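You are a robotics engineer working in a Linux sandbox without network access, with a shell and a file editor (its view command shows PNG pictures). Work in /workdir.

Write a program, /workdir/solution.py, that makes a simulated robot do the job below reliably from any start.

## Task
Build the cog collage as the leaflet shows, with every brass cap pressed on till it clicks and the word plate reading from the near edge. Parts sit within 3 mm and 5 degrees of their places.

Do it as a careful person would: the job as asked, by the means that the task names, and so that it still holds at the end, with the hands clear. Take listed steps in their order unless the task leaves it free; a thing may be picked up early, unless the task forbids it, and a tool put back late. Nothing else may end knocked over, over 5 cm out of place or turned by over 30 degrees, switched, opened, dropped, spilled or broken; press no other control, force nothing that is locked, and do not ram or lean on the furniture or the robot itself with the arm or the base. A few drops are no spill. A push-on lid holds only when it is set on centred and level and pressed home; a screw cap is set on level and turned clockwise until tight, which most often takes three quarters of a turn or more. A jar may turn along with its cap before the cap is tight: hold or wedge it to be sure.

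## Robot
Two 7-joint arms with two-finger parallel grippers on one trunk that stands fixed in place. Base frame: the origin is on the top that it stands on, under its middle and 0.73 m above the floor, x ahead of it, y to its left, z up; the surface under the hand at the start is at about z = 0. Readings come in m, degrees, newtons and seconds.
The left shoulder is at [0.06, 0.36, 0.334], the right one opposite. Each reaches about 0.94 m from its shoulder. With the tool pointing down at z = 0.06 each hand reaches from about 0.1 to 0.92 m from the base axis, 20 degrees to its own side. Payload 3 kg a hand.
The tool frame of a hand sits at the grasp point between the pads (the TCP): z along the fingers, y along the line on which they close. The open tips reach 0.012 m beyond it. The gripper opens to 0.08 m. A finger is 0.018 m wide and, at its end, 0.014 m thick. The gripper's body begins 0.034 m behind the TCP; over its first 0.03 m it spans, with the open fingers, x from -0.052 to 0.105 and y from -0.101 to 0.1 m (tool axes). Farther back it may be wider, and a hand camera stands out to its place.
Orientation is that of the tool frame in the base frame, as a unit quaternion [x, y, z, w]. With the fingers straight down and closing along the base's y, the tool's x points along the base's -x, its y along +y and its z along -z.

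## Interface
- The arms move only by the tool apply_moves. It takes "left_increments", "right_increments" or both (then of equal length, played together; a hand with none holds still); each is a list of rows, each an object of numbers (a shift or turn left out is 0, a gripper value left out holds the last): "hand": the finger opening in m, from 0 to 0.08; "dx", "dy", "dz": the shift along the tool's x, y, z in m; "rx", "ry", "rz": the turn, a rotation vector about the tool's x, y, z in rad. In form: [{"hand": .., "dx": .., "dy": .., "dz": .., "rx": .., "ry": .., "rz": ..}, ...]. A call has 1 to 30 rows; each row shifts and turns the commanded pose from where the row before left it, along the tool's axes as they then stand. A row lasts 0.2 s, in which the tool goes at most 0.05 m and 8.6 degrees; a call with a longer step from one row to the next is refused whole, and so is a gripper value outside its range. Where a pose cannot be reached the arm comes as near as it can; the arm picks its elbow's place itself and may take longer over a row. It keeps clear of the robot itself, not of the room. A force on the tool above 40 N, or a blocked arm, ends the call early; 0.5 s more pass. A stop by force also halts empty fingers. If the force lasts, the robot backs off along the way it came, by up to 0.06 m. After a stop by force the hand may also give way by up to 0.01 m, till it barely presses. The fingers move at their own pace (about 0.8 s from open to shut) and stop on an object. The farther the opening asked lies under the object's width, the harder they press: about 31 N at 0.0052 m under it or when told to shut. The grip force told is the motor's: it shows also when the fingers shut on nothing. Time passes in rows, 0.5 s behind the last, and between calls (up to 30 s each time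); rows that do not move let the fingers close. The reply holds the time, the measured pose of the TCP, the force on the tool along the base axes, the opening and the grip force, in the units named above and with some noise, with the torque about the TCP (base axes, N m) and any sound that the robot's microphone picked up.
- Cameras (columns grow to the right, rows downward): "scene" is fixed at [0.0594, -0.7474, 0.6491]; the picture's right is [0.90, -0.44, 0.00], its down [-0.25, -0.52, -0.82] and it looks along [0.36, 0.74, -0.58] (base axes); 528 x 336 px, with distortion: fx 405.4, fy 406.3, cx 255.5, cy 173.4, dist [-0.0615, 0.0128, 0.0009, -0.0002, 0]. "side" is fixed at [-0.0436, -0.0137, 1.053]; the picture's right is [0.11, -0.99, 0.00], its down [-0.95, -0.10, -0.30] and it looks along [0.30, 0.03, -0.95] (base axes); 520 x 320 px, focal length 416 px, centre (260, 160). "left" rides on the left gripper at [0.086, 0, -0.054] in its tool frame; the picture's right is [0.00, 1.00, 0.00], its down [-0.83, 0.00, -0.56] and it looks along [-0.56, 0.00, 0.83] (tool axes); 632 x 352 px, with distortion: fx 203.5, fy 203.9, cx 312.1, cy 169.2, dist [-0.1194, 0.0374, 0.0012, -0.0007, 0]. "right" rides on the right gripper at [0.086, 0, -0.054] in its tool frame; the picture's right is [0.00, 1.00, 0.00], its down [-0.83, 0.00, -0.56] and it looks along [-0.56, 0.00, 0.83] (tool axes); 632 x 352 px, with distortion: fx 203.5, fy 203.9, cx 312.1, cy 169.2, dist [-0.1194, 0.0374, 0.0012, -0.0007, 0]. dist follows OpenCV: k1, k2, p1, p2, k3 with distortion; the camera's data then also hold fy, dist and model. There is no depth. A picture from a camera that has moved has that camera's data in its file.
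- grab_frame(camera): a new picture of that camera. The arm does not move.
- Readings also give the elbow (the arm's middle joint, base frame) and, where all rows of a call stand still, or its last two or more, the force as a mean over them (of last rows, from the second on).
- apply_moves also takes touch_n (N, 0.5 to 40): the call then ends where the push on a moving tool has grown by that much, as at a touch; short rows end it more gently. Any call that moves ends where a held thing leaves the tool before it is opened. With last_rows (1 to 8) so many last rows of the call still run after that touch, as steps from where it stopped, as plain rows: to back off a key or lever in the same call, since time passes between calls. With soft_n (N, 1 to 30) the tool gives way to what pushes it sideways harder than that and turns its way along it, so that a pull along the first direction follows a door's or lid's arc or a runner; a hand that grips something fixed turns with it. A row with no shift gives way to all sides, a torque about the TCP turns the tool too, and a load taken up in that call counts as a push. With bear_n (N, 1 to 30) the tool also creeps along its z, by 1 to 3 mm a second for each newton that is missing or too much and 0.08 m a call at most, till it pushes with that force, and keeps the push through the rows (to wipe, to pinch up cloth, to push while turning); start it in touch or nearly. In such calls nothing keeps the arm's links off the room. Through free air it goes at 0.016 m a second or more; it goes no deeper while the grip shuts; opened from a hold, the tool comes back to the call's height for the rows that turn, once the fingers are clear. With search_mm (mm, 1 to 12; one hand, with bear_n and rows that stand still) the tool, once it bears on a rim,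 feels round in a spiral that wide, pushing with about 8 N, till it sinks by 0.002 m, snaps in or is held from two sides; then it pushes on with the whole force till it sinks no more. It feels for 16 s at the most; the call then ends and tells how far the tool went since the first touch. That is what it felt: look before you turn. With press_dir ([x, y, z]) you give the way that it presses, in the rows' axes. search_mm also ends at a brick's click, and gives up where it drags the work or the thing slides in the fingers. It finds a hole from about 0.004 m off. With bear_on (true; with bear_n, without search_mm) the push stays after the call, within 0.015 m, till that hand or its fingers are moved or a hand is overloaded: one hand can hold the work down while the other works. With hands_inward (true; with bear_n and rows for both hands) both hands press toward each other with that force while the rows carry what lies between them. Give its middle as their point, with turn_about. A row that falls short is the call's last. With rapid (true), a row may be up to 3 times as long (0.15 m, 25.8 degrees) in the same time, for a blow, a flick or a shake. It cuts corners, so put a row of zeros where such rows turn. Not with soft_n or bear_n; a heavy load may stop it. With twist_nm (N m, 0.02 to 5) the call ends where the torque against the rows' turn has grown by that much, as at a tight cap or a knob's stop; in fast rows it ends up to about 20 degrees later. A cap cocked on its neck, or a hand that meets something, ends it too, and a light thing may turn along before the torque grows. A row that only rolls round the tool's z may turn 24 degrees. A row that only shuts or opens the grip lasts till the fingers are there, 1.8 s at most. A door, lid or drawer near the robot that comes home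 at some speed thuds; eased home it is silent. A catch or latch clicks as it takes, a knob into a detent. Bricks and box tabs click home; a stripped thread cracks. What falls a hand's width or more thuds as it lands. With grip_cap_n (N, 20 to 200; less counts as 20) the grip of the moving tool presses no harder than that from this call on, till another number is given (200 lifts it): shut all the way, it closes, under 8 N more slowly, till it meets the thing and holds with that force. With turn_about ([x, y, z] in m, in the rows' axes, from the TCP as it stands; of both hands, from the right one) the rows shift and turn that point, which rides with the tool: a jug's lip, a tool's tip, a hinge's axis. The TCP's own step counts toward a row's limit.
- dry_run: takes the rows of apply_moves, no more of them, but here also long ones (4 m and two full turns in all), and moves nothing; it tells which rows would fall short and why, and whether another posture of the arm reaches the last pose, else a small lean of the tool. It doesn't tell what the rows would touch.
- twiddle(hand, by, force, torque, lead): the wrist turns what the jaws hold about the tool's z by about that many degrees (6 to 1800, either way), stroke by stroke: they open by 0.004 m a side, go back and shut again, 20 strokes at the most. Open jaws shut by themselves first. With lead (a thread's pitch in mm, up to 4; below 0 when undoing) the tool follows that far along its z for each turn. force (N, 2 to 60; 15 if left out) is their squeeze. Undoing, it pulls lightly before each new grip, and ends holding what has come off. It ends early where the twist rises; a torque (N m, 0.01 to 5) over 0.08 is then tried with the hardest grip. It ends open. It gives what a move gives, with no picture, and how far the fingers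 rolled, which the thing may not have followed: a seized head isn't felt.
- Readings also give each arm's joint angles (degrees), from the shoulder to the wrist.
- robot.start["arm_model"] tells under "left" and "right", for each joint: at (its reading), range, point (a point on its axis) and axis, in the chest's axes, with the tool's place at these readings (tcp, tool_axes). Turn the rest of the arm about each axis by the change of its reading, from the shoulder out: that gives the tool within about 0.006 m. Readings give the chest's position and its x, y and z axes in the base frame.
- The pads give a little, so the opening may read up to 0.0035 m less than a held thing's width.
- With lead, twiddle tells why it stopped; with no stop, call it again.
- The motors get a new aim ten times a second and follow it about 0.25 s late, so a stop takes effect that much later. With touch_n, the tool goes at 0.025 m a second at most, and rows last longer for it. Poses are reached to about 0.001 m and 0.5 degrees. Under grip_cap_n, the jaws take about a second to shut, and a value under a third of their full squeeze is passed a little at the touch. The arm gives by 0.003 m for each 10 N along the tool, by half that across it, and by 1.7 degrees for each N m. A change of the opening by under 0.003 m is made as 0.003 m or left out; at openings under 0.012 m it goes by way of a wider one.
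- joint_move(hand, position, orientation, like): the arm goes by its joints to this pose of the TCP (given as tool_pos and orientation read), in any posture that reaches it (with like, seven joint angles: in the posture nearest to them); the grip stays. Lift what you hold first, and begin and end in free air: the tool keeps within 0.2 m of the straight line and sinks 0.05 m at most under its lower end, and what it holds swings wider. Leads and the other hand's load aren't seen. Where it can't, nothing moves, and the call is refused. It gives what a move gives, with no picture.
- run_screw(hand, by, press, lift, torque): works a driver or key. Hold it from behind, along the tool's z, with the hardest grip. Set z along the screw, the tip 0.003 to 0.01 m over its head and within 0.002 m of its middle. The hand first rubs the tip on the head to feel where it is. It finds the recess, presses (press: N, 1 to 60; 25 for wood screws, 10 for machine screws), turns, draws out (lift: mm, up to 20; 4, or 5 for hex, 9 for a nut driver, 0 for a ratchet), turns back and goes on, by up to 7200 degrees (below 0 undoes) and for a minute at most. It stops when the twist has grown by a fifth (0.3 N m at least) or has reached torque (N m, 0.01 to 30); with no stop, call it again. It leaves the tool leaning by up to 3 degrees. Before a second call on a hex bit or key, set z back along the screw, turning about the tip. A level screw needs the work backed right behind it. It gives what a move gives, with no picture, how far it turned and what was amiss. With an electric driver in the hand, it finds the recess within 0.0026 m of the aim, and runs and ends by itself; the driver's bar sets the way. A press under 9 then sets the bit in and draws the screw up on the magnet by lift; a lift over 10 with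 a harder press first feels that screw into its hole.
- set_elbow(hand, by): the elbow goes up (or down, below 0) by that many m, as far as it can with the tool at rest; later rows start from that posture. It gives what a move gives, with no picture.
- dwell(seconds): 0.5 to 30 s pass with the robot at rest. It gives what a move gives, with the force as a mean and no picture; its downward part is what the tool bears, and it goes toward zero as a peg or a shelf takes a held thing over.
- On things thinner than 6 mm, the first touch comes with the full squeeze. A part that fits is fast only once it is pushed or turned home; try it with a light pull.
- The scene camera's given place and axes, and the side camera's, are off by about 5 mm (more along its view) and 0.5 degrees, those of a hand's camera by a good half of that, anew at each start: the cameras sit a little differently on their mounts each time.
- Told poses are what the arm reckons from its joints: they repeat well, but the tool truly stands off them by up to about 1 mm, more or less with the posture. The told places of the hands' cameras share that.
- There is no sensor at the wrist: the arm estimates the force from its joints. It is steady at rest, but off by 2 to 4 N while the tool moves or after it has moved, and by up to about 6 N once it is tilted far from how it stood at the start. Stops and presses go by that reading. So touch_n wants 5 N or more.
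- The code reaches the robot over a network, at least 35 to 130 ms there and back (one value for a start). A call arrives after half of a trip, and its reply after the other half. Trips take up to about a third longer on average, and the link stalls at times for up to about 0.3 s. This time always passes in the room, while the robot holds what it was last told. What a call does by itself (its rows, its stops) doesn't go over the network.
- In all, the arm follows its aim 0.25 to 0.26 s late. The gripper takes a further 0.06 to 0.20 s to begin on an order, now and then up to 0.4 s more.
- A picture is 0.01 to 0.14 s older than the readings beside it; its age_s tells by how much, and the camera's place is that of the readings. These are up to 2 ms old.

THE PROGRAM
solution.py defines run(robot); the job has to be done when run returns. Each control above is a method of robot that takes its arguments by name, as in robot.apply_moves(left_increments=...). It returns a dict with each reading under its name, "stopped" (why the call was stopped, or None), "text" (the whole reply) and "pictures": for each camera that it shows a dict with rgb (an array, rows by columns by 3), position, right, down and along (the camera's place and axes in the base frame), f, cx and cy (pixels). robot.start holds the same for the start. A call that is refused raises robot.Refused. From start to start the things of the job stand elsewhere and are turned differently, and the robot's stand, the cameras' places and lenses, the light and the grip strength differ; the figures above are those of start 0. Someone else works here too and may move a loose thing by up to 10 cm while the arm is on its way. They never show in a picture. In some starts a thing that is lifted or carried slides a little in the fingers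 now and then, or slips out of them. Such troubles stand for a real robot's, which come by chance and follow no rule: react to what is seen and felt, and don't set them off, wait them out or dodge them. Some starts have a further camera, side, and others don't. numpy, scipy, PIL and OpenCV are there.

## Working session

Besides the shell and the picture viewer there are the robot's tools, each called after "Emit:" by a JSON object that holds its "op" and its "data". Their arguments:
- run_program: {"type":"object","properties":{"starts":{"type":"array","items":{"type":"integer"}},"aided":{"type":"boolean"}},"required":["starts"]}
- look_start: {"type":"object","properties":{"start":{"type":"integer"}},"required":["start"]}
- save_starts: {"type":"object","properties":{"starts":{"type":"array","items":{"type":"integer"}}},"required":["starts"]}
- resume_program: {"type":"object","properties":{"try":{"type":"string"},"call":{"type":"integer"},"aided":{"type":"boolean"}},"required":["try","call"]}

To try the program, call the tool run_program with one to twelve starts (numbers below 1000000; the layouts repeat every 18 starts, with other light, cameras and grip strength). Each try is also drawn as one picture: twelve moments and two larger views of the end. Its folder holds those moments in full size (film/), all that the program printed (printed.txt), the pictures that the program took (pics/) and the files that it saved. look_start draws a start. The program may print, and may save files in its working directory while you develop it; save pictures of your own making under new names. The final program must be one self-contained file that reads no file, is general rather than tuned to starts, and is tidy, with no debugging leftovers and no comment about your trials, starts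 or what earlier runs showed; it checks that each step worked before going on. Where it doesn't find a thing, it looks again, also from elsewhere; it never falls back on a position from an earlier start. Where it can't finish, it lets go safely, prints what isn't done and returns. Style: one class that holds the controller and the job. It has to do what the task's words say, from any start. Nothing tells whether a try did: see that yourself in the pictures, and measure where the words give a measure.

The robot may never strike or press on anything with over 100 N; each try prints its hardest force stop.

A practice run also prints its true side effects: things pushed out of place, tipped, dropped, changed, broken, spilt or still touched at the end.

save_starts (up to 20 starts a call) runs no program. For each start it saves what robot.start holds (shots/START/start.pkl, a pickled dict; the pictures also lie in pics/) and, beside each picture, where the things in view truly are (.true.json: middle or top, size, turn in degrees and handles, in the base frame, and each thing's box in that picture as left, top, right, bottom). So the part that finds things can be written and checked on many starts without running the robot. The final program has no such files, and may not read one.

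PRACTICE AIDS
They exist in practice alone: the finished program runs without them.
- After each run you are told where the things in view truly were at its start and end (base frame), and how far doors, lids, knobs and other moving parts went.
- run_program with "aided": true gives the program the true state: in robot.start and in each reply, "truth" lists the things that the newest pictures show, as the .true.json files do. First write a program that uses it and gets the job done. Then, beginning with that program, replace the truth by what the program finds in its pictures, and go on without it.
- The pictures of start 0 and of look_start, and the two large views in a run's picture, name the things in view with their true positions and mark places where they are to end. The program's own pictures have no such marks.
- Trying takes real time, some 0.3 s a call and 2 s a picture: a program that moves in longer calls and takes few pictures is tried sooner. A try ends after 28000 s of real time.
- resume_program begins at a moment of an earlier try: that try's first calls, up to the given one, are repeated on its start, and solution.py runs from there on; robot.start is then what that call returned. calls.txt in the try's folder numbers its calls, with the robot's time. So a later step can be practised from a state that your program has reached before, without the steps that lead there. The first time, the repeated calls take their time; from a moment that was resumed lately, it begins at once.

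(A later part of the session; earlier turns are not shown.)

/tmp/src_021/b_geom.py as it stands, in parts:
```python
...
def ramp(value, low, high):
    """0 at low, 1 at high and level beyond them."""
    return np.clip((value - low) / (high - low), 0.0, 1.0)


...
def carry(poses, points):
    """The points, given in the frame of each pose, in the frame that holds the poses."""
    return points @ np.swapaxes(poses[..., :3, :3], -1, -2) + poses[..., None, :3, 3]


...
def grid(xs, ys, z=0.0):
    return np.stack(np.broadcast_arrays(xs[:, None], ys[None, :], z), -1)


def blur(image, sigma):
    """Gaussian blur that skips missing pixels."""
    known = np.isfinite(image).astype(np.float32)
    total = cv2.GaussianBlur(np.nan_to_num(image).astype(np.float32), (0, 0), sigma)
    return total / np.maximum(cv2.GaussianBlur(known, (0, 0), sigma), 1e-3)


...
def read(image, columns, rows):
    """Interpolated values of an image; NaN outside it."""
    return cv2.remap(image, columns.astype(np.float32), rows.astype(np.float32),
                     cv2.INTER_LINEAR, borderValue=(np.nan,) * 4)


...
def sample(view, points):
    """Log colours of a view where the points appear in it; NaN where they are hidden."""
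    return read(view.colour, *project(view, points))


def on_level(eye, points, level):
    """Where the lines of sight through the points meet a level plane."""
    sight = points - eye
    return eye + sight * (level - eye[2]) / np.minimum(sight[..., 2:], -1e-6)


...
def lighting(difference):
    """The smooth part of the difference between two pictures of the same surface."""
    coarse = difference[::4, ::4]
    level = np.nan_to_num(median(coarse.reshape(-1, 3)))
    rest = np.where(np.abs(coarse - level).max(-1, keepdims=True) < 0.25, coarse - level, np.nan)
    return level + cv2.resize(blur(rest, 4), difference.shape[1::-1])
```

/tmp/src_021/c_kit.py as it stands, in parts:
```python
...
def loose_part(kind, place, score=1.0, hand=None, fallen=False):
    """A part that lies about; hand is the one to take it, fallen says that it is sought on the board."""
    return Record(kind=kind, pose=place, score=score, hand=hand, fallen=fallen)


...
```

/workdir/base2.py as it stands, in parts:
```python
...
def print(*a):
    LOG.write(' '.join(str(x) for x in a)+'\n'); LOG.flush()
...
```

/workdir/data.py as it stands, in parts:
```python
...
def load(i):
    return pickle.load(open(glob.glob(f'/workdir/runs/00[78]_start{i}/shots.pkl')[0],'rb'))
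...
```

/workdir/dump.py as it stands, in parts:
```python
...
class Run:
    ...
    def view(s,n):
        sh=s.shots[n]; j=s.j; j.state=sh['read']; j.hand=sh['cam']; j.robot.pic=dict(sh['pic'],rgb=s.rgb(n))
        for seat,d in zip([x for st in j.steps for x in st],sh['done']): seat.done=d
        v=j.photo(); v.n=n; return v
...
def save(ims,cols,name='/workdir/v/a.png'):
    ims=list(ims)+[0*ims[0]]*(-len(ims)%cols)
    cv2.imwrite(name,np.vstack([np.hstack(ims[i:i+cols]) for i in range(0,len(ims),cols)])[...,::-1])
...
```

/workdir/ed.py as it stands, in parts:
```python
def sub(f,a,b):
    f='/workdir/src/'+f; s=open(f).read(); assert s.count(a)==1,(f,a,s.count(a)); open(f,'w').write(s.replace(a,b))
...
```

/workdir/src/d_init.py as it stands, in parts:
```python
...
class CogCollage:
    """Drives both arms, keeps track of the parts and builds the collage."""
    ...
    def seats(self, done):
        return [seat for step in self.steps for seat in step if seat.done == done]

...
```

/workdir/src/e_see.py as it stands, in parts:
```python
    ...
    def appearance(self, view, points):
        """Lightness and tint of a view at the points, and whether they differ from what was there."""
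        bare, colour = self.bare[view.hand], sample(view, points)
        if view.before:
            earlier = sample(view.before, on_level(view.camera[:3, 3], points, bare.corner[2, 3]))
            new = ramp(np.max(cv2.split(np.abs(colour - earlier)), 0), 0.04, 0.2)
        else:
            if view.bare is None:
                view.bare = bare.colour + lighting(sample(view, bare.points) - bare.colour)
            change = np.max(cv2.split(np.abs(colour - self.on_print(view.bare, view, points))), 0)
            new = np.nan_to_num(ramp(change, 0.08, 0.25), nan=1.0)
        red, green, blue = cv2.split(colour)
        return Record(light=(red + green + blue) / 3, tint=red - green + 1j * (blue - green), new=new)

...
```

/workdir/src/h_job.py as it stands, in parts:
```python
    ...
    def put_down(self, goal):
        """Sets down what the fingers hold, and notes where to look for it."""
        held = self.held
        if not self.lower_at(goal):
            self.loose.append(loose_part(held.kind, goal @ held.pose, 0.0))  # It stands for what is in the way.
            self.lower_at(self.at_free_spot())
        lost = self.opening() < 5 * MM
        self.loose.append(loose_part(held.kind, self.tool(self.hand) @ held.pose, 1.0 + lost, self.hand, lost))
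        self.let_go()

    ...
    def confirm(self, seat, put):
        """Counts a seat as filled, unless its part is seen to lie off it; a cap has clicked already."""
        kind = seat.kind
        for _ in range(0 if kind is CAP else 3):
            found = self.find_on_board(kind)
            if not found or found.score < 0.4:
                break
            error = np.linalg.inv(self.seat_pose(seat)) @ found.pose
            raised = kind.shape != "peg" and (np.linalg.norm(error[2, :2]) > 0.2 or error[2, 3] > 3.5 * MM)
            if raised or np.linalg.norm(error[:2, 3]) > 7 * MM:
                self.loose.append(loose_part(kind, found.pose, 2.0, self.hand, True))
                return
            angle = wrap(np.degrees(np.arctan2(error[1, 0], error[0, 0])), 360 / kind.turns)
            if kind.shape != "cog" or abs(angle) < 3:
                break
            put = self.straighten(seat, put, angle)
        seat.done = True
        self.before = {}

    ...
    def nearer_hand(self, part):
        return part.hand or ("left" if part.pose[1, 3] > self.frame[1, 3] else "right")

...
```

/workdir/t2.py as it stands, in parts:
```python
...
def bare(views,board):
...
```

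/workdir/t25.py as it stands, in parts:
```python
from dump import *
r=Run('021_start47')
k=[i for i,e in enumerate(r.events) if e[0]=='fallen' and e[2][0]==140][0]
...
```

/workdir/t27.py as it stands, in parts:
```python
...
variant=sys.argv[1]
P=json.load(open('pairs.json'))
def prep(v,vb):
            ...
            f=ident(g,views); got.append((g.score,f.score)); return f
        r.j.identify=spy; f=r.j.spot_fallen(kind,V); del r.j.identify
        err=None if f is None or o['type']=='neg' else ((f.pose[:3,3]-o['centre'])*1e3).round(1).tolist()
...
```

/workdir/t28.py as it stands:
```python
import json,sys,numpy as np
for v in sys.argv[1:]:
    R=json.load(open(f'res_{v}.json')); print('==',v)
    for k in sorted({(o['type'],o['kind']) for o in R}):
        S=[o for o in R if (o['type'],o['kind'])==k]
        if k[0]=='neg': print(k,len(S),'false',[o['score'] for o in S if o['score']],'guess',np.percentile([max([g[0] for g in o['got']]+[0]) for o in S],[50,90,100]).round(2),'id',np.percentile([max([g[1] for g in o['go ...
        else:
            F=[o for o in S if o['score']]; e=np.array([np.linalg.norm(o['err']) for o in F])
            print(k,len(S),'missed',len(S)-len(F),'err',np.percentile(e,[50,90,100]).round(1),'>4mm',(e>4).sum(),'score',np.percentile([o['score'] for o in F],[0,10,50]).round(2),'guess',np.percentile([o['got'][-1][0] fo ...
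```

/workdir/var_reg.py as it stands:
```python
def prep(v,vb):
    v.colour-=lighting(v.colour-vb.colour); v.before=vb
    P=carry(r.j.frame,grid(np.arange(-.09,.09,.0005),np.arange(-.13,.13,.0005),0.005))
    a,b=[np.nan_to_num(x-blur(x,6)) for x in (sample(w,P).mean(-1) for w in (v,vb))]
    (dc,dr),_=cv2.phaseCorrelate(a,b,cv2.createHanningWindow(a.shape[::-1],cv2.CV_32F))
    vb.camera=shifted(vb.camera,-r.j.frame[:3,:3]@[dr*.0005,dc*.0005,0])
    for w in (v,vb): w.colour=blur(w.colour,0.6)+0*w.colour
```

```bash
cd /workdir; ps aux | grep "t27.py" | grep -v grep | cut -c1-60,130-; python t28.py reg; python -c "
import json; R=json.load(open('res_reg.json')); print(len(R), R[-1]['run'])"
```

```text
agent     7130  0.0  0.0   7696  3216 ?        S    09:29   
agent     7132 91.5  8.4 727752 345344 ?       Rl   09:29  1v/bin/python3.13 t27.py base
agent     7212 97.6  8.6 734076 352204 ?       Rl   09:39   v/bin/python3.13 t27.py reg
== reg
('neg', 'cap') 24 false [0.35, 0.26] guess [0.27 0.32 0.34] id [0.14 0.24 0.55]
('neg', 'short spacer') 21 false [] guess [0.21 0.27 0.37] id [0.   0.   0.05]
('pos', 'black cog') 4 missed 0 err [0.8 1.  1.1] >4mm 0 score [0.81 0.82 0.86] guess [0.82 0.83 0.86]
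('pos', 'blue cog') 4 missed 0 err [2.8 3.5 3.8] >4mm 0 score [0.79 0.79 0.8 ] guess [0.82 0.82 0.83]
('pos', 'brown cog') 4 missed 0 err [0.8 0.8 0.9] >4mm 0 score [0.81 0.82 0.84] guess [0.96 0.96 0.96]
('pos', 'cap') 42 missed 2 err [ 1.1  3.2 10.9] >4mm 2 score [0.25 0.27 0.66] guess [0.41 0.71 0.96]
('pos', 'gold cog') 4 missed 0 err [1.3 1.5 1.5] >4mm 0 score [0.73 0.73 0.74] guess [0.84 0.84 0.86]
('pos', 'red cog') 4 missed 0 err [0.8 1.  1.1] >4mm 0 score [0.87 0.87 0.88] guess [0.91 0.91 0.92]
('pos', 'short spacer') 21 missed 1 err [1.2 4.6 5.4] >4mm 3 score [0.25 0.29 0.44] guess [0.52 0.57 0.64]
('pos', 'tall spacer') 10 missed 0 err [1.7 2.2 2.4] >4mm 0 score [0.27 0.4  0.5 ] guess [0.52 0.61 0.66]
('pos', 'teal cog') 4 missed 0 err [1.3 1.6 1.7] >4mm 0 score [0.82 0.82 0.84] guess [0.83 0.83 0.84]
('pos', 'word plate') 5 missed 0 err [1.3 2.2 2.6] >4mm 0 score [0.58 0.62 0.79] guess [0.5 0.5 0.5]
147 019_start36
```

```bash
cd /workdir && kill 7132 7212; cat > t30.py <<'E'
from dump import *
import json
P=[o for o in json.load(open('pairs.json')) if o['type']=='neg' and o['done']>=8][::3]
P.insert(0,dict(run='021_start47',a=131,b=140))
def base(v,vb):
    v.colour-=lighting(v.colour-vb.colour); v.before=vb
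def load(n):
    g=dict(globals()); exec(open(f'var_{n}.py').read(),g); return g
names=sys.argv[1:]
G={n:load(n) for n in names if n!='base'}
cur=None; ims=[]
for o in P:
    if cur!=o['run']: r=Run(o['run']); cur=o['run']
    row=[]
    for n in names:
        vals=[]
        for i in range(3):
            v=r.view(o['b']+i); vb=r.view(o['a']+i)
            if n=='base': base(v,vb)
            else: G[n]['r']=r; G[n]['prep'](v,vb)
            Q=carry(r.j.frame,grid(np.arange(-.04,.085,.0007),np.arange(-.12,.12,.0007),0.02))
            new=r.j.appearance(v,Q).new; vals.append(np.nanmean(new))
            if o is P[0]: ims.append(np.uint8(np.nan_to_num(new)*255)[...,None].repeat(3,2))
        row.append(np.round(vals,2))
    print(o['run'],*row)
save(ims,3)
E
cat > var_flow2.py <<'E'
def prep(v,vb):
    v.colour-=lighting(v.colour-vb.colour)
    a,b=[np.uint8(np.clip(128+70*np.nan_to_num(w.colour.mean(-1)),0,255)) for w in (v,vb)]
    flow=cv2.calcOpticalFlowFarneback(a,b,None,0.5,2,61,3,5,1.1,0)
    rows,cols=np.indices(a.shape)
    v.before=Record(colour=read(blur(vb.colour,.7)+0*vb.colour,cols+flow[...,0],rows+flow[...,1]),camera=v.camera,lens=v.lens)
    v.colour=blur(v.colour,.7)+0*v.colour
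E
OMP_NUM_THREADS=1 python t30.py base reg flow flow2
```

```text
021_start47 [0.17 0.25 0.21] [0.11 0.16 0.11] [0.14 0.19 0.14] [0.1  0.13 0.1 ]
017_start13 [0.08 0.11 0.07] [0.06 0.08 0.07] [0.07 0.1  0.07] [0.05 0.07 0.04]
017_start5 [0.09 0.14 0.09] [0.06 0.09 0.08] [0.08 0.11 0.08] [0.06 0.08 0.06]
018_start21 [0.19 0.16 0.12] [0.09 0.1  0.08] [0.11 0.13 0.1 ] [0.07 0.09 0.06]
018_start33 [0.09 0.11 0.09] [0.06 0.06 0.06] [0.07 0.08 0.07] [0.05 0.05 0.05]
018_start34 [0.09 0.07 0.08] [0.06 0.06 0.06] [0.07 0.07 0.07] [0.05 0.05 0.05]
019_start40 [0.07 0.05 0.06] [0.05 0.04 0.04] [0.05 0.04 0.05] [0.04 0.03 0.04]
019_start43 [0.17 0.2  0.17] [0.11 0.15 0.13] [0.14 0.18 0.14] [0.1  0.13 0.1 ]
019_start46 [0.13 0.11 0.07] [0.06 0.08 0.05] [0.08 0.1  0.06] [0.05 0.07 0.04]
020_start47 [0.1  0.12 0.14] [0.07 0.09 0.06] [0.09 0.11 0.07] [0.06 0.07 0.04]
020_start48 [0.12 0.14 0.1 ] [0.1  0.08 0.07] [0.11 0.1  0.09] [0.08 0.07 0.06]
020_start53 [0.08 0.05 0.07] [0.04 0.03 0.03] [0.04 0.03 0.04] [0.03 0.02 0.03]
021_start42 [0.12 0.13 0.15] [0.08 0.09 0.08] [0.1  0.12 0.1 ] [0.07 0.08 0.07]
021_start47 [0.17 0.25 0.21] [0.11 0.16 0.11] [0.14 0.19 0.14] [0.1  0.13 0.1 ]
```

View /workdir/v/a.png

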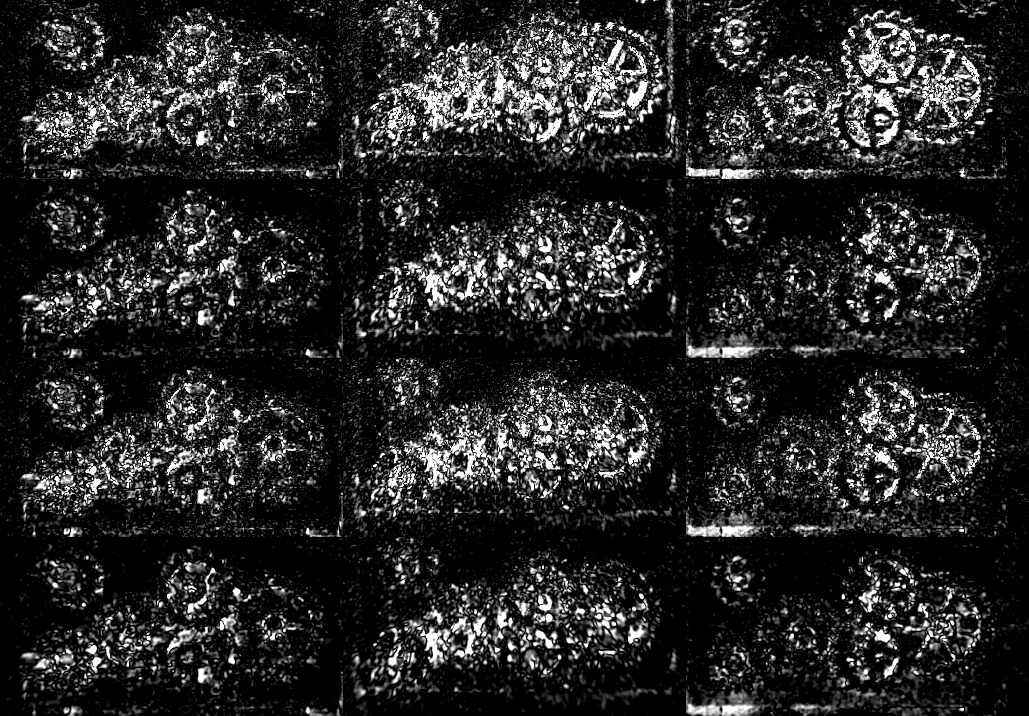

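```bash
cd /workdir && cat > app_lin.txt <<'E'
_app=globals().setdefault('_APP0',getattr(CogCollage,'_app0',CogCollage.appearance)); CogCollage._app0=_app
def appearance(self, view, points):
    look=_app(self,view,points)
    if view.before and getattr(view,'lin',0):
        colour=sample(view,points)
        earlier = sample(view.before, on_level(view.camera[:3, 3], points, self.bare[view.hand].corner[2, 3]))
        look.new = ramp(np.max(cv2.split(np.abs(np.exp(colour) - np.exp(earlier))), 0), *view.lin)
    return look
CogCollage.appearance=appearance
E
(cat app_lin.txt; echo "def prep(v,vb):
    v.colour-=lighting(v.colour-vb.colour); v.before=vb; v.lin=(0.04,0.18)") > var_lin.py
(cat app_lin.txt var_flow.py; echo "    v.lin=(0.04,0.18)") > var_linflow.py
(cat app_lin.txt var_reg.py | grep -v "for w in (v,vb): w.colour"; echo "    v.lin=(0.04,0.18)") > var_linreg.py
OMP_NUM_THREADS=1 python t30.py base lin linreg linflow
```

```text
021_start47 [0.17 0.25 0.21] [0.08 0.11 0.13] [0.06 0.07 0.08] [0.06 0.05 0.07]
017_start13 [0.08 0.11 0.07] [0.05 0.06 0.04] [0.06 0.05 0.05] [0.04 0.05 0.03]
017_start5 [0.09 0.14 0.09] [0.03 0.07 0.05] [0.03 0.05 0.05] [0.02 0.04 0.04]
018_start21 [0.19 0.16 0.12] [0.14 0.07 0.05] [0.06 0.06 0.05] [0.06 0.05 0.03]
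018_start33 [0.09 0.11 0.09] [0.07 0.06 0.05] [0.05 0.05 0.04] [0.04 0.04 0.04]
018_start34 [0.09 0.07 0.08] [0.06 0.03 0.03] [0.04 0.03 0.03] [0.03 0.03 0.03]
019_start40 [0.07 0.05 0.06] [0.04 0.02 0.03] [0.03 0.02 0.02] [0.02 0.01 0.02]
019_start43 [0.17 0.2  0.17] [0.06 0.07 0.11] [0.04 0.07 0.1 ] [0.04 0.06 0.09]
019_start46 [0.13 0.11 0.07] [0.11 0.06 0.03] [0.05 0.05 0.04] [0.04 0.05 0.03]
020_start47 [0.1  0.12 0.14] [0.09 0.05 0.08] [0.08 0.05 0.04] [0.07 0.04 0.03]
020_start48 [0.12 0.14 0.1 ] [0.09 0.07 0.05] [0.09 0.05 0.06] [0.07 0.04 0.04]
020_start53 [0.08 0.05 0.07] [0.07 0.03 0.04] [0.03 0.02 0.02] [0.02 0.01 0.02]
021_start42 [0.12 0.13 0.15] [0.08 0.07 0.09] [0.08 0.07 0.06] [0.06 0.06 0.05]
021_start47 [0.17 0.25 0.21] [0.08 0.11 0.13] [0.06 0.07 0.08] [0.06 0.05 0.07]
```

View /workdir/v/a.png

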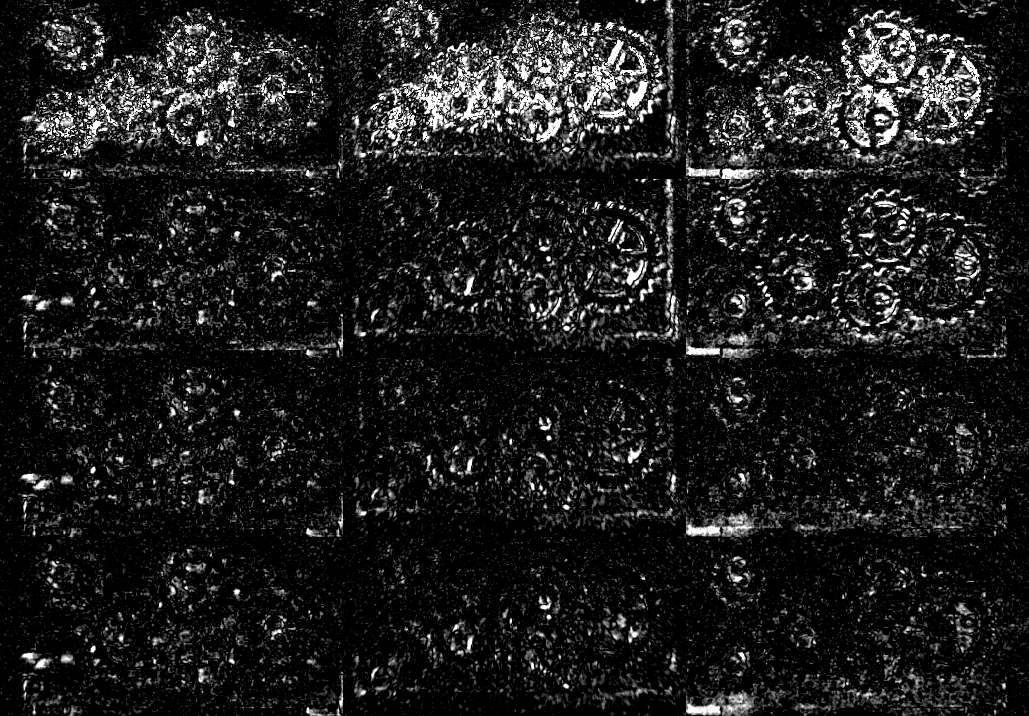

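```bash
cd /workdir && python - <<'E'
s=open('t27.py').read()
s=s.replace("    if cur!=o['run']","    if key in (('pos','cap'),('pos','short spacer')) and cnt[key]%2 and not o['run'].startswith('017'): continue\n    if key==('neg','short spacer') and cnt[key]%6: continue\n    if key==('neg','cap') and o['done']<8: continue\n    if cur!=o['run']")
s=s.replace("r.j.identify=spy;","r.j.seats(True); [setattr(x,'done',d) for x,d in zip([x for st in r.j.steps for x in st],r.shots[o['a']]['done'])]; r.j.identify=spy;")
open('t27.py','w').write(s)
E
(OMP_NUM_THREADS=1 nohup python t27.py base > /tmp/b.txt 2>&1 &); (OMP_NUM_THREADS=1 nohup python t27.py linflow > /tmp/r.txt 2>&1 &); sleep 575
```

```text
(no output)
```

```bash
cd /workdir && while pgrep -f t27.py >/dev/null; do sleep 5; [ $((++i)) -gt 110 ] && break; done; python t28.py base linflow; cat /tmp/b.txt /tmp/r.txt; pgrep -f t27.py
```

```text
== base
('neg', 'cap') 37 false [] guess [0.3  0.34 0.42] id [0.15 0.21 0.55]
('neg', 'short spacer') 10 false [] guess [0.26 0.28 0.4 ] id [0.   0.01 0.01]
('pos', 'black cog') 8 missed 0 err [0.8 1.1 1.1] >4mm 0 score [0.8  0.81 0.84] guess [0.81 0.81 0.84]
('pos', 'blue cog') 8 missed 0 err [2.7 3.8 4.2] >4mm 1 score [0.78 0.79 0.8 ] guess [0.81 0.82 0.82]
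('pos', 'brown cog') 8 missed 0 err [0.8 0.8 0.8] >4mm 0 score [0.83 0.84 0.84] guess [0.95 0.95 0.96]
('pos', 'cap') 61 missed 4 err [ 1.1  2.8 20.8] >4mm 4 score [0.25 0.28 0.64] guess [0.31 0.69 0.96]
('pos', 'gold cog') 7 missed 0 err [1.2 1.6 1.8] >4mm 0 score [0.73 0.73 0.74] guess [0.83 0.84 0.84]
('pos', 'red cog') 7 missed 0 err [0.9 1.1 1.2] >4mm 0 score [0.87 0.87 0.88] guess [0.91 0.91 0.92]
('pos', 'short spacer') 30 missed 1 err [1.1 3.8 4.4] >4mm 3 score [0.31 0.35 0.46] guess [0.48 0.54 0.58]
('pos', 'tall spacer') 25 missed 0 err [1.4 2.4 3. ] >4mm 0 score [0.26 0.44 0.48] guess [0.5  0.6  0.65]
('pos', 'teal cog') 8 missed 0 err [1.3 1.7 1.8] >4mm 0 score [0.83 0.84 0.84] guess [0.84 0.85 0.86]
('pos', 'word plate') 8 missed 0 err [1.2 1.6 1.7] >4mm 0 score [0.69 0.72 0.8 ] guess [0.48 0.49 0.5 ]
== linflow
('neg', 'cap') 37 false [] guess [0.18 0.24 0.31] id [0.08 0.11 0.55]
('neg', 'short spacer') 10 false [] guess [0.19 0.27 0.43] id [0.   0.   0.02]
('pos', 'black cog') 8 missed 0 err [0.8 1.1 1.1] >4mm 0 score [0.8  0.81 0.84] guess [0.81 0.81 0.84]
('pos', 'blue cog') 8 missed 0 err [2.7 3.8 4.2] >4mm 1 score [0.78 0.79 0.8 ] guess [0.81 0.82 0.82]
('pos', 'brown cog') 8 missed 0 err [0.8 0.8 0.8] >4mm 0 score [0.77 0.79 0.81] guess [0.93 0.94 0.94]
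('pos', 'cap') 61 missed 0 err [1.1 4.8 7.1] >4mm 10 score [0.25 0.32 0.64] guess [0.67 0.72 0.95]
('pos', 'gold cog') 7 missed 0 err [1.1 1.6 1.6] >4mm 0 score [0.71 0.72 0.73] guess [0.8  0.81 0.82]
('pos', 'red cog') 7 missed 0 err [0.9 1.1 1.2] >4mm 0 score [0.87 0.87 0.88] guess [0.9  0.91 0.92]
('pos', 'short spacer') 30 missed 1 err [1.5 4.8 6.6] >4mm 6 score [0.31 0.34 0.49] guess [0.49 0.52 0.59]
('pos', 'tall spacer') 25 missed 0 err [ 2.3  3.6 42.7] >4mm 2 score [0.35 0.49 0.55] guess [0.5  0.56 0.61]
('pos', 'teal cog') 8 missed 0 err [1.3 1.9 1.9] >4mm 0 score [0.83 0.84 0.84] guess [0.84 0.85 0.86]
('pos', 'word plate') 8 missed 1 err [1.4 6.9 7. ] >4mm 2 score [0.27 0.29 0.69] guess [0.48 0.48 0.48]
```

```bash
cd /workdir && (sed 's/np.exp(colour) - np.exp(earlier)/np.logaddexp(colour,-0.7) - np.logaddexp(earlier,-0.7)/' app_lin.txt; echo "def prep(v,vb):
    v.colour-=lighting(v.colour-vb.colour); v.before=vb; v.lin=(0.03,0.14)") > var_soft.py
(sed 's/np.exp(colour) - np.exp(earlier)/np.logaddexp(colour,-0.7) - np.logaddexp(earlier,-0.7)/' app_lin.txt; grep -v "for w in (v,vb): w.colour" var_reg.py;  echo "    v.lin=(0.03,0.14)") > var_softreg.py
(OMP_NUM_THREADS=1 nohup python t27.py soft > /tmp/b.txt 2>&1 &); (OMP_NUM_THREADS=1 nohup python t27.py softreg > /tmp/r.txt 2>&1 &); sleep 575
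```

```text
(no output)
```

```bash
cd /workdir && while pgrep -f t27.py >/dev/null; do sleep 5; [ $((++i)) -gt 110 ] && break; done; python t28.py soft softreg; cat /tmp/b.txt /tmp/r.txt; pgrep -f t27.py
```

```text
== soft
('neg', 'cap') 37 false [] guess [0.19 0.25 0.31] id [0.09 0.13 0.55]
('neg', 'short spacer') 10 false [] guess [0.21 0.25 0.36] id [0. 0. 0.]
('pos', 'black cog') 8 missed 0 err [0.8 1.1 1.1] >4mm 0 score [0.8  0.81 0.84] guess [0.81 0.81 0.84]
('pos', 'blue cog') 8 missed 0 err [2.7 3.8 4.1] >4mm 1 score [0.78 0.79 0.8 ] guess [0.81 0.82 0.82]
('pos', 'brown cog') 8 missed 0 err [0.8 0.8 0.8] >4mm 0 score [0.83 0.83 0.84] guess [0.95 0.95 0.96]
('pos', 'cap') 61 missed 1 err [1.2 5.  8.4] >4mm 8 score [0.25 0.29 0.64] guess [0.41 0.67 0.95]
('pos', 'gold cog') 7 missed 0 err [1.2 1.5 1.6] >4mm 0 score [0.73 0.73 0.75] guess [0.84 0.84 0.85]
('pos', 'red cog') 7 missed 0 err [0.9 1.1 1.2] >4mm 0 score [0.87 0.87 0.88] guess [0.91 0.91 0.92]
('pos', 'short spacer') 30 missed 1 err [1.2 3.5 4.5] >4mm 3 score [0.29 0.32 0.45] guess [0.49 0.54 0.59]
('pos', 'tall spacer') 25 missed 0 err [1.7 2.4 2.8] >4mm 0 score [0.26 0.43 0.47] guess [0.51 0.6  0.65]
('pos', 'teal cog') 8 missed 0 err [1.3 1.8 1.8] >4mm 0 score [0.83 0.84 0.84] guess [0.84 0.85 0.86]
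('pos', 'word plate') 8 missed 0 err [1.2 1.6 1.7] >4mm 0 score [0.69 0.72 0.8 ] guess [0.49 0.49 0.5 ]
== softreg
('neg', 'cap') 37 false [] guess [0.19 0.25 0.31] id [0.09 0.12 0.55]
('neg', 'short spacer') 10 false [] guess [0.2  0.24 0.35] id [0.   0.   0.01]
('pos', 'black cog') 8 missed 0 err [0.8 1.1 1.1] >4mm 0 score [0.8  0.81 0.84] guess [0.81 0.81 0.84]
('pos', 'blue cog') 8 missed 0 err [2.7 3.8 4.2] >4mm 1 score [0.78 0.79 0.8 ] guess [0.81 0.82 0.82]
('pos', 'brown cog') 8 missed 0 err [0.8 0.9 0.9] >4mm 0 score [0.83 0.83 0.84] guess [0.96 0.96 0.96]
('pos', 'cap') 61 missed 2 err [ 1.2  4.9 12. ] >4mm 9 score [0.26 0.29 0.64] guess [0.63 0.7  0.95]
('pos', 'gold cog') 7 missed 0 err [1.2 1.6 1.7] >4mm 0 score [0.73 0.74 0.75] guess [0.84 0.84 0.85]
('pos', 'red cog') 7 missed 0 err [0.9 1.1 1.2] >4mm 0 score [0.87 0.87 0.88] guess [0.91 0.91 0.92]
('pos', 'short spacer') 30 missed 1 err [1.4 3.6 4.8] >4mm 3 score [0.28 0.31 0.43] guess [0.52 0.55 0.59]
('pos', 'tall spacer') 25 missed 1 err [1.2 2.4 2.7] >4mm 0 score [0.37 0.44 0.48] guess [0.52 0.63 0.66]
('pos', 'teal cog') 8 missed 0 err [1.3 1.7 1.9] >4mm 0 score [0.83 0.84 0.84] guess [0.84 0.85 0.86]
('pos', 'word plate') 8 missed 0 err [1.2 2.  2.7] >4mm 0 score [0.58 0.66 0.8 ] guess [0.49 0.5  0.51]
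```

```bash
cd /workdir && python - <<'E'
import sys; sys.path.insert(0,'/workdir')
from ed import *
sub('e_see.py',"""            new = ramp(np.max(cv2.split(np.abs(colour - earlier)), 0), 0.04, 0.2)
""","""            change = np.logaddexp(colour, -0.7) - np.logaddexp(earlier, -0.7)  # Dark channels are mostly grain.
            new = ramp(np.max(cv2.split(np.abs(change)), 0), 0.03, 0.14)
""")
E
./mk.sh final && python lint.py; awk 'length>120' solution.py; ./mk.sh; sed -n '/def handle/,/def run(self/p' src/h_job.py; cat rep2.py
```

```text
1469 solution.py
no doc unit 2; no doc wrap 2; no doc shifted 2; no doc grid 2; no doc run 4; no doc __init__ 20; no doc opening 2; no doc seats 2; no doc grip 2; no doc on_board 2; no doc above 2; no doc nearer_hand 2; 
1470 lines 118
1584 solution.py
    def handle(self, part, step):
        """Fits a part, or makes it easier to take; False if the parts have to be looked for again."""
        if self.hand not in self.before and not any(other.fallen for other in self.loose):
            self.before[self.hand] = self.watch()
        found = self.inspect(part)
        if found is False:
            self.doubts += [] if part.fallen else [part]
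            return False
        seats = [seat for seat in step if seat.kind is part.kind and not seat.done]
        seat = max(seats, key=lambda seat: SIDE[self.hand] * self.seat_pose(seat)[1, 3])
        relief = self.relief(without=part)
        middle, upright = part.pose[:3, 3], part.pose[2, 2] > 0.99
        certain = found and upright and not (part.fallen and part.kind.shape == "peg")
        cramped = np.linalg.norm(self.free_spot(middle, relief) - middle) > 0.025
        awkward = found and (cramped or not upright)
        if certain and (plan := self.plan_fitting(part, seat, relief)) is not None:
            if self.take(part, plan[0]):
                if self.fit_on(seat, plan[1]):
                    self.let_go()
                    self.confirm(seat, plan[1])
                else:
                    self.put_down(self.at_free_spot())
                return True
        elif awkward and (plan := self.plan_shifting(part, relief)) is not None:
            if self.take(part, plan[0]):
                self.put_down(plan[1])
                return True
        elif awkward and upright and (plan := self.plan_pushing(part, relief)) is not None:
            self.push(part, *plan[:2])
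            return True
        else:
            part.hand, part.fallen = OTHER[self.hand], False
        part.score -= 0.3
        return part.score > 0.2

    # ---------------------------------------------------------------- the job

    def nearer_hand(self, part):
        return part.hand or ("left" if part.pose[1, 3] > self.frame[1, 3] else "right")

    def urgency(self, part):
        """Fallen parts come first, then those that were seen well and lie on the working hand's side."""
        return part.fallen, part.score + 0.25 * (self.nearer_hand(part) == self.hand)

    def do_step(self, step):
        """Fills the seats of one of the leaflet's steps; True if all are filled."""
        for attempt in range(10 + 5 * len(step)):
            families = [seat.kind.family for seat in step if not seat.done]
            if not families:
                break
            parts = [part for part in self.loose if part.kind.family in families]
            if parts:
                part = max(parts, key=self.urgency)
                self.work_with(self.nearer_hand(part))
            if not parts or not self.handle(part, step):
                self.look_again((0.38, 0.42, 0.35)[attempt % 3])
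        return all(seat.done for seat in step)

    def run(self):
import sys,re
L=open(f'/workdir/runs/{sys.argv[1]}/log.txt').read().split('\n')
line='';out=[]
for i,l in enumerate(L,1):
    s=l.strip()
    m=re.search(r'err\[(.*?)\] tilt(\d+) dyaw(-?\d+)',s)
    e=m and 'e'+','.join('%.0f'%float(x) for x in m.group(1).split())+' t%s'%m.group(2)
    if s.startswith('> handle'): 
        nm=s[9:].split('P(')[0].replace(' cog','').replace(' spacer','').replace('word ','')
        out.append(line); line='%d %s:'%(i,nm); fallen=False
    elif s.startswith('DROP'): line+=' DROP'
    elif s.startswith('< spot_fallen'): fallen=True; line+=' spot'+(re.search(r' s([\d.]+)',s[14:].split(')')[-1]).group(1)+'(%s)'%(e or '?') if 'None' not in s[:20] else 'None')
    elif s.startswith('< identify') and (fallen or len(sys.argv)>4): line+=' id%s/T%s(%s)'%(re.search(r'\) s(-?[\d.]+)',s).group(1),(re.search(r'tilt(\d+)\)',s) or [0,'inv'])[1],e); fallen=False
    elif re.match(r'< (take|fit_on|inspect) (False|None)',s): line+=' '+s.split()[1]+'-'+s.split()[2][0]
    elif re.match(r'< fit_on True',s): line+=' FIT'
    elif re.match(r'< plan_(shifting|pushing)',s): line+=' '+s[7:11]+('-N' if 'None' in s else '')
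    elif s.startswith('> straighten'): line+=' TURN'+s.split()[-1][:5]
    elif s.startswith('> look_again'): line+=' LOOK'
    elif 'left the tool' in s: line+=' SLIP'
    elif 'its limit' in s: line+=' FORCE'
    elif s.startswith('STEP'): line+=' STEPFAILED'
out.append(line)
a,b=(int(sys.argv[2]),int(sys.argv[3])) if len(sys.argv)>3 else (0,999)
print('\n'.join(out[a:b])); print(len(out))
```

```bash
cd /workdir && python - <<'E'
import sys; sys.path.insert(0,'/workdir')
from ed import *
sub('c_kit.py',"score=score, hand=hand, fallen=fallen)","score=score, hand=hand, fallen=fallen, misses=0)")
sub('h_job.py',"""        part.score -= 0.3
        return part.score > 0.2
""","""        part.misses += 1
        return part.misses < (6 if part.fallen else 3)
""")
sub('h_job.py',"return part.fallen, part.score + 0.25 * (self.nearer_hand(part) == self.hand)","return part.fallen, part.score - 0.4 * part.misses + 0.3 * (self.nearer_hand(part) == self.hand)")
sub('h_job.py',"held.pose, 1.0 + lost, self.hand, lost))","held.pose, hand=self.hand, fallen=lost))")
sub('h_job.py',"loose_part(kind, found.pose, 2.0, self.hand, True))","loose_part(kind, found.pose, hand=self.hand, fallen=True))")
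sub('h_job.py',"goal @ held.pose, 0.0))  # It stands for what is in the way.","goal @ held.pose, score=0.0))  # Marks what is in the way.")
E
./mk.sh final && python lint.py; awk 'length>120' solution.py; ./mk.sh
```

```text
1469 solution.py
no doc unit 2; no doc wrap 2; no doc shifted 2; no doc grid 2; no doc run 4; no doc __init__ 20; no doc opening 2; no doc seats 2; no doc grip 2; no doc on_board 2; no doc above 2; no doc nearer_hand 2; 
1470 lines 118
1584 solution.py
```

Emit:
{"op": "run_program", "data": {"starts": [40,47,54,55,56,57], "aided": true}}

```text
start 40: the program ran to its end; ended at 1589 s after 924 calls; force stops 0; side effects: none; picture: runs/022_start40/film.png
truly, at the start (base frame, m): brown cog middle [0.41, -0.225, 0.018], turned -90.0 degrees; black cog middle [0.219, 0.197, 0.018], turned -114.0 degrees; blue cog middle [0.388, 0.231, 0.018], turned 170.0 degrees; teal cog middle [0.219, -0.221, 0.018], turned 129.0 degrees; short cog spacer middle [0.463, 0.261, 0.016], turned -162.0 degrees; gold cog middle [0.439, 0.163, 0.018], turned -3.0 degrees; short cog spacer middle [0.457, -0.137, 0.016], turned -143.0 degrees; red cog middle [0.32, -0.315, 0.018], turned -5.0 degrees; tall cog spacer middle [0.488, -0.226, 0.021], turned 78.0 degrees; black word plate middle [0.455, 0.06, 0.016], turned -86.0 degrees; brass post cap middle [0.197, 0.315, 0.018], turned -11.0 degrees; brass post cap middle [0.305, 0.35, 0.018], turned -90.0 degrees; brass post cap middle [0.394, -0.301, 0.018], turned 65.0 degrees; brass post cap middle [0.378, -0.395, 0.018], turned -46.0 degrees; brass post cap middle [0.541, -0.354, 0.007], turned 93.0 degrees; collage leaflet middle [0.62, -0.027, 0.133], turned -90.0 degrees
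truly, at the end (base frame, m): brown cog middle [0.332, 0.062, 0.03], turned -30.0 degrees; black cog middle [0.341, -0.048, 0.03], turned -90.0 degrees; blue cog middle [0.294, -0.094, 0.03], turned 119.0 degrees; teal cog middle [0.355, 0.004, 0.04], turned 90.0 degrees; short cog spacer middle [0.354, 0.003, 0.028], turned -162.0 degrees; gold cog middle [0.359, -0.094, 0.04], turned -39.0 degrees; short cog spacer middle [0.359, -0.094, 0.028], turned -125.0 degrees; red cog middle [0.308, 0.008, 0.05], turned 90.0 degrees; tall cog spacer middle [0.309, 0.008, 0.033], turned 109.0 degrees; black word plate middle [0.253, 0.012, 0.028], turned -90.0 degrees; brass post cap middle [0.332, 0.062, 0.045], turned -63.0 degrees; brass post cap middle [0.354, 0.004, 0.055], turned -26.0 degrees; brass post cap middle [0.308, 0.008, 0.065], turned -150.0 degrees; brass post cap middle [0.294, -0.094, 0.045], turned 110.0 degrees; brass post cap middle [0.358, -0.094, 0.055], turned -1.0 degrees; brass post cap middle [0.34, -0.048, 0.045], turned 123.0 degrees
real 1386s cpu 247s sim 1588s calls 924 pics 205

start 47: the program ran to its end; ended at 1139 s after 689 calls; force stops 1, the hardest at 40 N; side effects: none; picture: runs/022_start47/film.png
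truly, at the start (base frame, m): brown cog middle [0.41, -0.325, 0.018], turned -90.0 degrees; black cog middle [0.206, 0.117, 0.018], turned -116.0 degrees; blue cog middle [0.348, 0.183, 0.018], turned 36.0 degrees; teal cog middle [0.248, -0.292, 0.018], turned -66.0 degrees; short cog spacer middle [0.442, -0.134, 0.016], turned -35.0 degrees; gold cog middle [0.37, 0.066, 0.018], turned -10.0 degrees; short cog spacer middle [0.434, 0.113, 0.016], turned 4.0 degrees; red cog middle [0.32, -0.415, 0.018], turned -5.0 degrees; tall cog spacer middle [0.337, -0.278, 0.021], turned -86.0 degrees; black word plate middle [0.472, -0.059, 0.016], turned -83.0 degrees; brass post cap middle [0.259, 0.343, 0.007], turned -45.0 degrees; brass post cap middle [0.161, 0.209, 0.007], turned 105.0 degrees; brass post cap middle [0.305, 0.25, 0.018], turned -90.0 degrees; brass post cap middle [0.391, -0.436, 0.018], turned -54.0 degrees; brass post cap middle [0.36, -0.469, 0.018], turned -165.0 degrees; brass post cap middle [0.496, -0.476, 0.018], turned 142.0 degrees
truly, at the end (base frame, m): brown cog middle [0.332, -0.038, 0.03], turned -30.0 degrees; black cog middle [0.341, -0.148, 0.03], turned -88.0 degrees; blue cog middle [0.295, -0.194, 0.03], turned 0.0 degrees; teal cog middle [0.355, -0.097, 0.04], turned 0.0 degrees; short cog spacer middle [0.359, -0.195, 0.028], turned -67.0 degrees; gold cog middle [0.358, -0.194, 0.04], turned -40.0 degrees; short cog spacer middle [0.354, -0.096, 0.028], turned 4.0 degrees; red cog middle [0.308, -0.092, 0.05], turned 90.0 degrees; tall cog spacer middle [0.308, -0.092, 0.033], turned -37.0 degrees; black word plate middle [0.252, -0.088, 0.028], turned -90.0 degrees; brass post cap middle [0.308, -0.092, 0.065],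 turned -99.0 degrees; brass post cap middle [0.332, -0.038, 0.045], turned 104.0 degrees; brass post cap middle [0.354, -0.096, 0.055], turned -120.0 degrees; brass post cap middle [0.341, -0.148, 0.045], turned -9.0 degrees; brass post cap middle [0.295, -0.194, 0.045], turned -90.0 degrees; brass post cap middle [0.359, -0.194, 0.055], turned -171.0 degrees
real 1076s cpu 174s sim 1138s calls 689 pics 154

start 54: the program ran to its end; ended at 1098 s after 674 calls; force stops 0; side effects: none; picture: runs/022_start54/film.png
truly, at the start (base frame, m): brown cog middle [0.41, -0.225, 0.018], turned -90.0 degrees; black cog middle [0.215, 0.237, 0.018], turned 89.0 degrees; blue cog middle [0.395, 0.29, 0.018], turned -56.0 degrees; teal cog middle [0.233, -0.208, 0.018], turned 140.0 degrees; short cog spacer middle [0.423, -0.014, 0.016], turned 143.0 degrees; gold cog middle [0.437, 0.199, 0.018], turned -115.0 degrees; short cog spacer middle [0.465, -0.068, 0.016], turned 51.0 degrees; red cog middle [0.334, -0.323, 0.018], turned -62.0 degrees; tall cog spacer middle [0.306, -0.169, 0.021], turned 144.0 degrees; black word plate middle [0.456, 0.082, 0.016], turned 56.0 degrees; brass post cap middle [0.254, 0.433, 0.007], turned -105.0 degrees; brass post cap middle [0.286, 0.28, 0.018], turned -172.0 degrees; brass post cap middle [0.338, 0.337, 0.018], turned -58.0 degrees; brass post cap middle [0.392, -0.331, 0.018], turned -88.0 degrees; brass post cap middle [0.434, -0.387, 0.018], turned -73.0 degrees; brass post cap middle [0.501, -0.322, 0.018], turned -147.0 degrees
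truly, at the end (base frame, m): brown cog middle [0.333, 0.062, 0.03], turned -30.0 degrees; black cog middle [0.339, -0.048, 0.03], turned 54.0 degrees; blue cog middle [0.293, -0.094, 0.03], turned -90.0 degrees; teal cog middle [0.354, 0.004, 0.04], turned -180.0 degrees; short cog spacer middle [0.358, -0.094, 0.028], turned 148.0 degrees; gold cog middle [0.358, -0.094, 0.04], turned -139.0 degrees; short cog spacer middle [0.354, 0.004, 0.028], turned 111.0 degrees; red cog middle [0.308, 0.008, 0.05], turned -90.0 degrees; tall cog spacer middle [0.308, 0.008, 0.033], turned 162.0 degrees; black word plate middle [0.252, 0.012, 0.028], turned -90.0 degrees; brass post cap middle [0.308, 0.008, 0.065], turned 171.0 degrees; brass post cap middle [0.332, 0.062, 0.045], turned 128.0 degrees; brass post cap middle [0.354, 0.004, 0.055], turned -102.0 degrees; brass post cap middle [0.358, -0.094, 0.055], turned -58.0 degrees; brass post cap middle [0.294, -0.094, 0.045], turned -13.0 degrees; brass post cap middle [0.34, -0.048, 0.045], turned -101.0 degrees
real 986s cpu 173s sim 1098s calls 674 pics 155

start 55: the program ran to its end; ended at 1264 s after 762 calls; force stops 1, the hardest at 40 N; side effects: none; picture: runs/022_start55/film.png
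truly, at the start (base frame, m): brown cog middle [0.41, -0.125, 0.018], turned -90.0 degrees; black cog middle [0.255, 0.347, 0.018], turned 15.0 degrees; blue cog middle [0.347, 0.379, 0.018], turned 121.0 degrees; teal cog middle [0.223, -0.112, 0.018], turned -57.0 degrees; short cog spacer middle [0.492, 0.059, 0.016], turned -78.0 degrees; gold cog middle [0.436, 0.307, 0.018], turned -137.0 degrees; short cog spacer middle [0.436, -0.005, 0.016], turned 18.0 degrees; red cog middle [0.362, -0.246, 0.018], turned -180.0 degrees; tall cog spacer middle [0.477, -0.152, 0.021], turned 160.0 degrees; black word plate middle [0.477, 0.187, 0.016], turned 105.0 degrees; brass post cap middle [0.171, 0.456, 0.007], turned -16.0 degrees; brass post cap middle [0.251, 0.422, 0.018], turned 22.0 degrees; brass post cap middle [0.311, 0.486, 0.018], turned 3.0 degrees; brass post cap middle [0.384, -0.19, 0.018], turned 5.0 degrees; brass post cap middle [0.423, -0.297, 0.018], turned 25.0 degrees; brass post cap middle [0.455, -0.29, 0.018], turned 92.0 degrees
truly, at the end (base frame, m): brown cog middle [0.332, 0.163, 0.03], turned -90.0 degrees; black cog middle [0.341, 0.052, 0.03], turned -21.0 degrees; blue cog middle [0.295, 0.007, 0.03], turned 58.0 degrees; teal cog middle [0.354, 0.105, 0.04], turned -90.0 degrees; short cog spacer middle [0.358, 0.007, 0.028], turned 18.0 degrees; gold cog middle [0.358, 0.007, 0.04], turned -168.0 degrees; red cog middle [0.308, 0.108, 0.05], turned -91.0 degrees; tall cog spacer middle [0.309, 0.108, 0.033], turned -171.0 degrees; black word plate middle [0.253, 0.112, 0.028], turned -90.0 degrees; brass post cap middle [0.332, 0.162, 0.045], turned -107.0 degrees; brass post cap middle [0.308, 0.108, 0.065], turned -53.0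 degrees; brass post cap middle [0.354, 0.105, 0.055], turned -56.0 degrees; brass post cap middle [0.34, 0.052, 0.045], turned 35.0 degrees; brass post cap middle [0.358, 0.007, 0.055], turned 70.0 degrees; brass post cap middle [0.294, 0.006, 0.045], turned 138.0 degrees; teal t-shirt middle [0.158, -0.588, 0.022], its own corners (two of the hem, then the upper outer ends) [[0.106, -0.595, 0.005], [0.125, -0.586, 0.002], [0.195, -0.645, 0.001], [0.073, -0.51, 0.001]], the middle of its top edge [0.205, -0.543, 0.002], 23% lying open
real 1206s cpu 210s sim 1264s calls 762 pics 168

start 56: the program ran to its end; ended at 1281 s after 782 calls; force stops 0; side effects: none; picture: runs/022_start56/film.png
truly, at the start (base frame, m): brown cog middle [0.407, -0.296, 0.018], turned 170.0 degrees; black cog middle [0.166, 0.105, 0.013], turned 27.0 degrees; blue cog middle [0.33, 0.172, 0.018], turned 164.0 degrees; teal cog middle [0.242, -0.339, 0.018], turned -72.0 degrees; short cog spacer middle [0.494, 0.03, 0.016], turned 172.0 degrees; gold cog middle [0.375, 0.069, 0.018], turned -54.0 degrees; short cog spacer middle [0.418, -0.221, 0.016], turned -173.0 degrees; red cog middle [0.309, -0.445, 0.018], turned 114.0 degrees; tall cog spacer middle [0.48, -0.382, 0.021], turned -92.0 degrees; black word plate middle [0.455, -0.04, 0.016], turned -86.0 degrees; brass post cap middle [0.156, 0.279, 0.007], turned -37.0 degrees; brass post cap middle [0.176, 0.196, 0.007], turned 150.0 degrees; brass post cap middle [0.305, 0.25, 0.018], turned -90.0 degrees; brass post cap middle [0.44, -0.402, 0.018], turned 34.0 degrees; brass post cap middle [0.43, -0.494, 0.018], turned 88.0 degrees; brass post cap middle [0.485, -0.454, 0.018], turned 151.0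 degrees
truly, at the end (base frame, m): brown cog middle [0.332, -0.038, 0.03], turned -151.0 degrees; black cog middle [0.34, -0.148, 0.03], turned 55.0 degrees; blue cog middle [0.294, -0.194, 0.03], turned 120.0 degrees; teal cog middle [0.355, -0.096, 0.04], turned 0.0 degrees; gold cog middle [0.358, -0.194, 0.04], turned -64.0 degrees; short cog spacer middle [0.359, -0.194, 0.028], turned 123.0 degrees; red cog middle [0.309, -0.092, 0.05], turned -89.0 degrees; tall cog spacer middle [0.308, -0.092, 0.033], turned -63.0 degrees; black word plate middle [0.252, -0.088, 0.028], turned -90.0 degrees; brass post cap middle [0.332, -0.038, 0.045], turned -39.0 degrees; brass post cap middle [0.308, -0.092, 0.065], turned 142.0 degrees; brass post cap middle [0.354, -0.096, 0.055], turned -120.0 degrees; brass post cap middle [0.34, -0.148, 0.045], turned 81.0 degrees; brass post cap middle [0.358, -0.194, 0.055], turned 134.0 degrees; brass post cap middle [0.294, -0.194, 0.045], turned 151.0 degrees; teal t-shirt middle [0.158, -0.788, 0.022], its own corners (two of the hem, then the upper outer ends) [[0.106, -0.795, 0.005], [0.125, -0.786, 0.002], [0.195, -0.845, 0.001], [0.073, -0.71, 0.001]], the middle of its top edge [0.206, -0.743, 0.002], 23% lying open
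real 1169s cpu 199s sim 1281s calls 782 pics 170

start 57: the program ran to its end; ended at 1213 s after 724 calls; force stops 0; side effects: none; picture: runs/022_start57/film.png
truly, at the start (base frame, m): brown cog middle [0.41, -0.225, 0.018], turned -90.0 degrees; black cog middle [0.212, 0.18, 0.018], turned 12.0 degrees; blue cog middle [0.435, 0.269, 0.018], turned -147.0 degrees; teal cog middle [0.215, -0.278, 0.018], turned -90.0 degrees; short cog spacer middle [0.424, -0.025, 0.016], turned -10.0 degrees; gold cog middle [0.432, 0.163, 0.018], turned -95.0 degrees; short cog spacer middle [0.429, -0.099, 0.016], turned -11.0 degrees; red cog middle [0.32, -0.315, 0.018], turned -5.0 degrees; tall cog spacer middle [0.376, -0.305, 0.021], turned 64.0 degrees; black word plate middle [0.455, 0.06, 0.016], turned -86.0 degrees; brass post cap middle [0.186, 0.342, 0.007], turned 180.0 degrees; brass post cap middle [0.215, 0.3, 0.018], turned 135.0 degrees; brass post cap middle [0.328, 0.37, 0.018], turned -73.0 degrees; brass post cap middle [0.41, -0.32, 0.018], turned -90.0 degrees; brass post cap middle [0.368, -0.381, 0.018], turned -149.0 degrees; brass post cap middle [0.486, -0.312, 0.018], turned -22.0 degrees
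truly, at the end (base frame, m): brown cog middle [0.331, 0.062, 0.03], turned -30.0 degrees; black cog middle [0.34, -0.047, 0.03], turned -18.0 degrees; blue cog middle [0.293, -0.093, 0.03], turned 147.0 degrees; teal cog middle [0.353, 0.005, 0.04], turned -90.0 degrees; gold cog middle [0.358, -0.094, 0.04], turned -116.0 degrees; red cog middle [0.307, 0.009, 0.05], turned 90.0 degrees; tall cog spacer middle [0.308, 0.008, 0.033], turned 110.0 degrees; black word plate middle [0.252, 0.013, 0.028], turned -90.0 degrees; brass post cap middle [0.354, 0.005, 0.055], turned 145.0 degrees; brass post cap middle [0.332, 0.063, 0.045], turned 128.0 degrees; brass post cap middle [0.308, 0.009, 0.065], turned -92.0 degrees; brass post cap middle [0.294, -0.093, 0.045], turned -46.0 degrees; brass post cap middle [0.358, -0.093, 0.055], turned -105.0 degrees; brass post cap middle [0.34, -0.047, 0.045], turned 24.0 degrees; teal t-shirt middle [0.158, -0.688, 0.022], its own corners (two of the hem, then the upper outer ends) [[0.106, -0.695, 0.005], [0.125, -0.686, 0.002], [0.195, -0.745, 0.001], [0.073, -0.61, 0.001]], the middle of its top edge [0.206, -0.643, 0.002], 23% lying open
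real 1168s cpu 193s sim 1213s calls 724 pics 160
```

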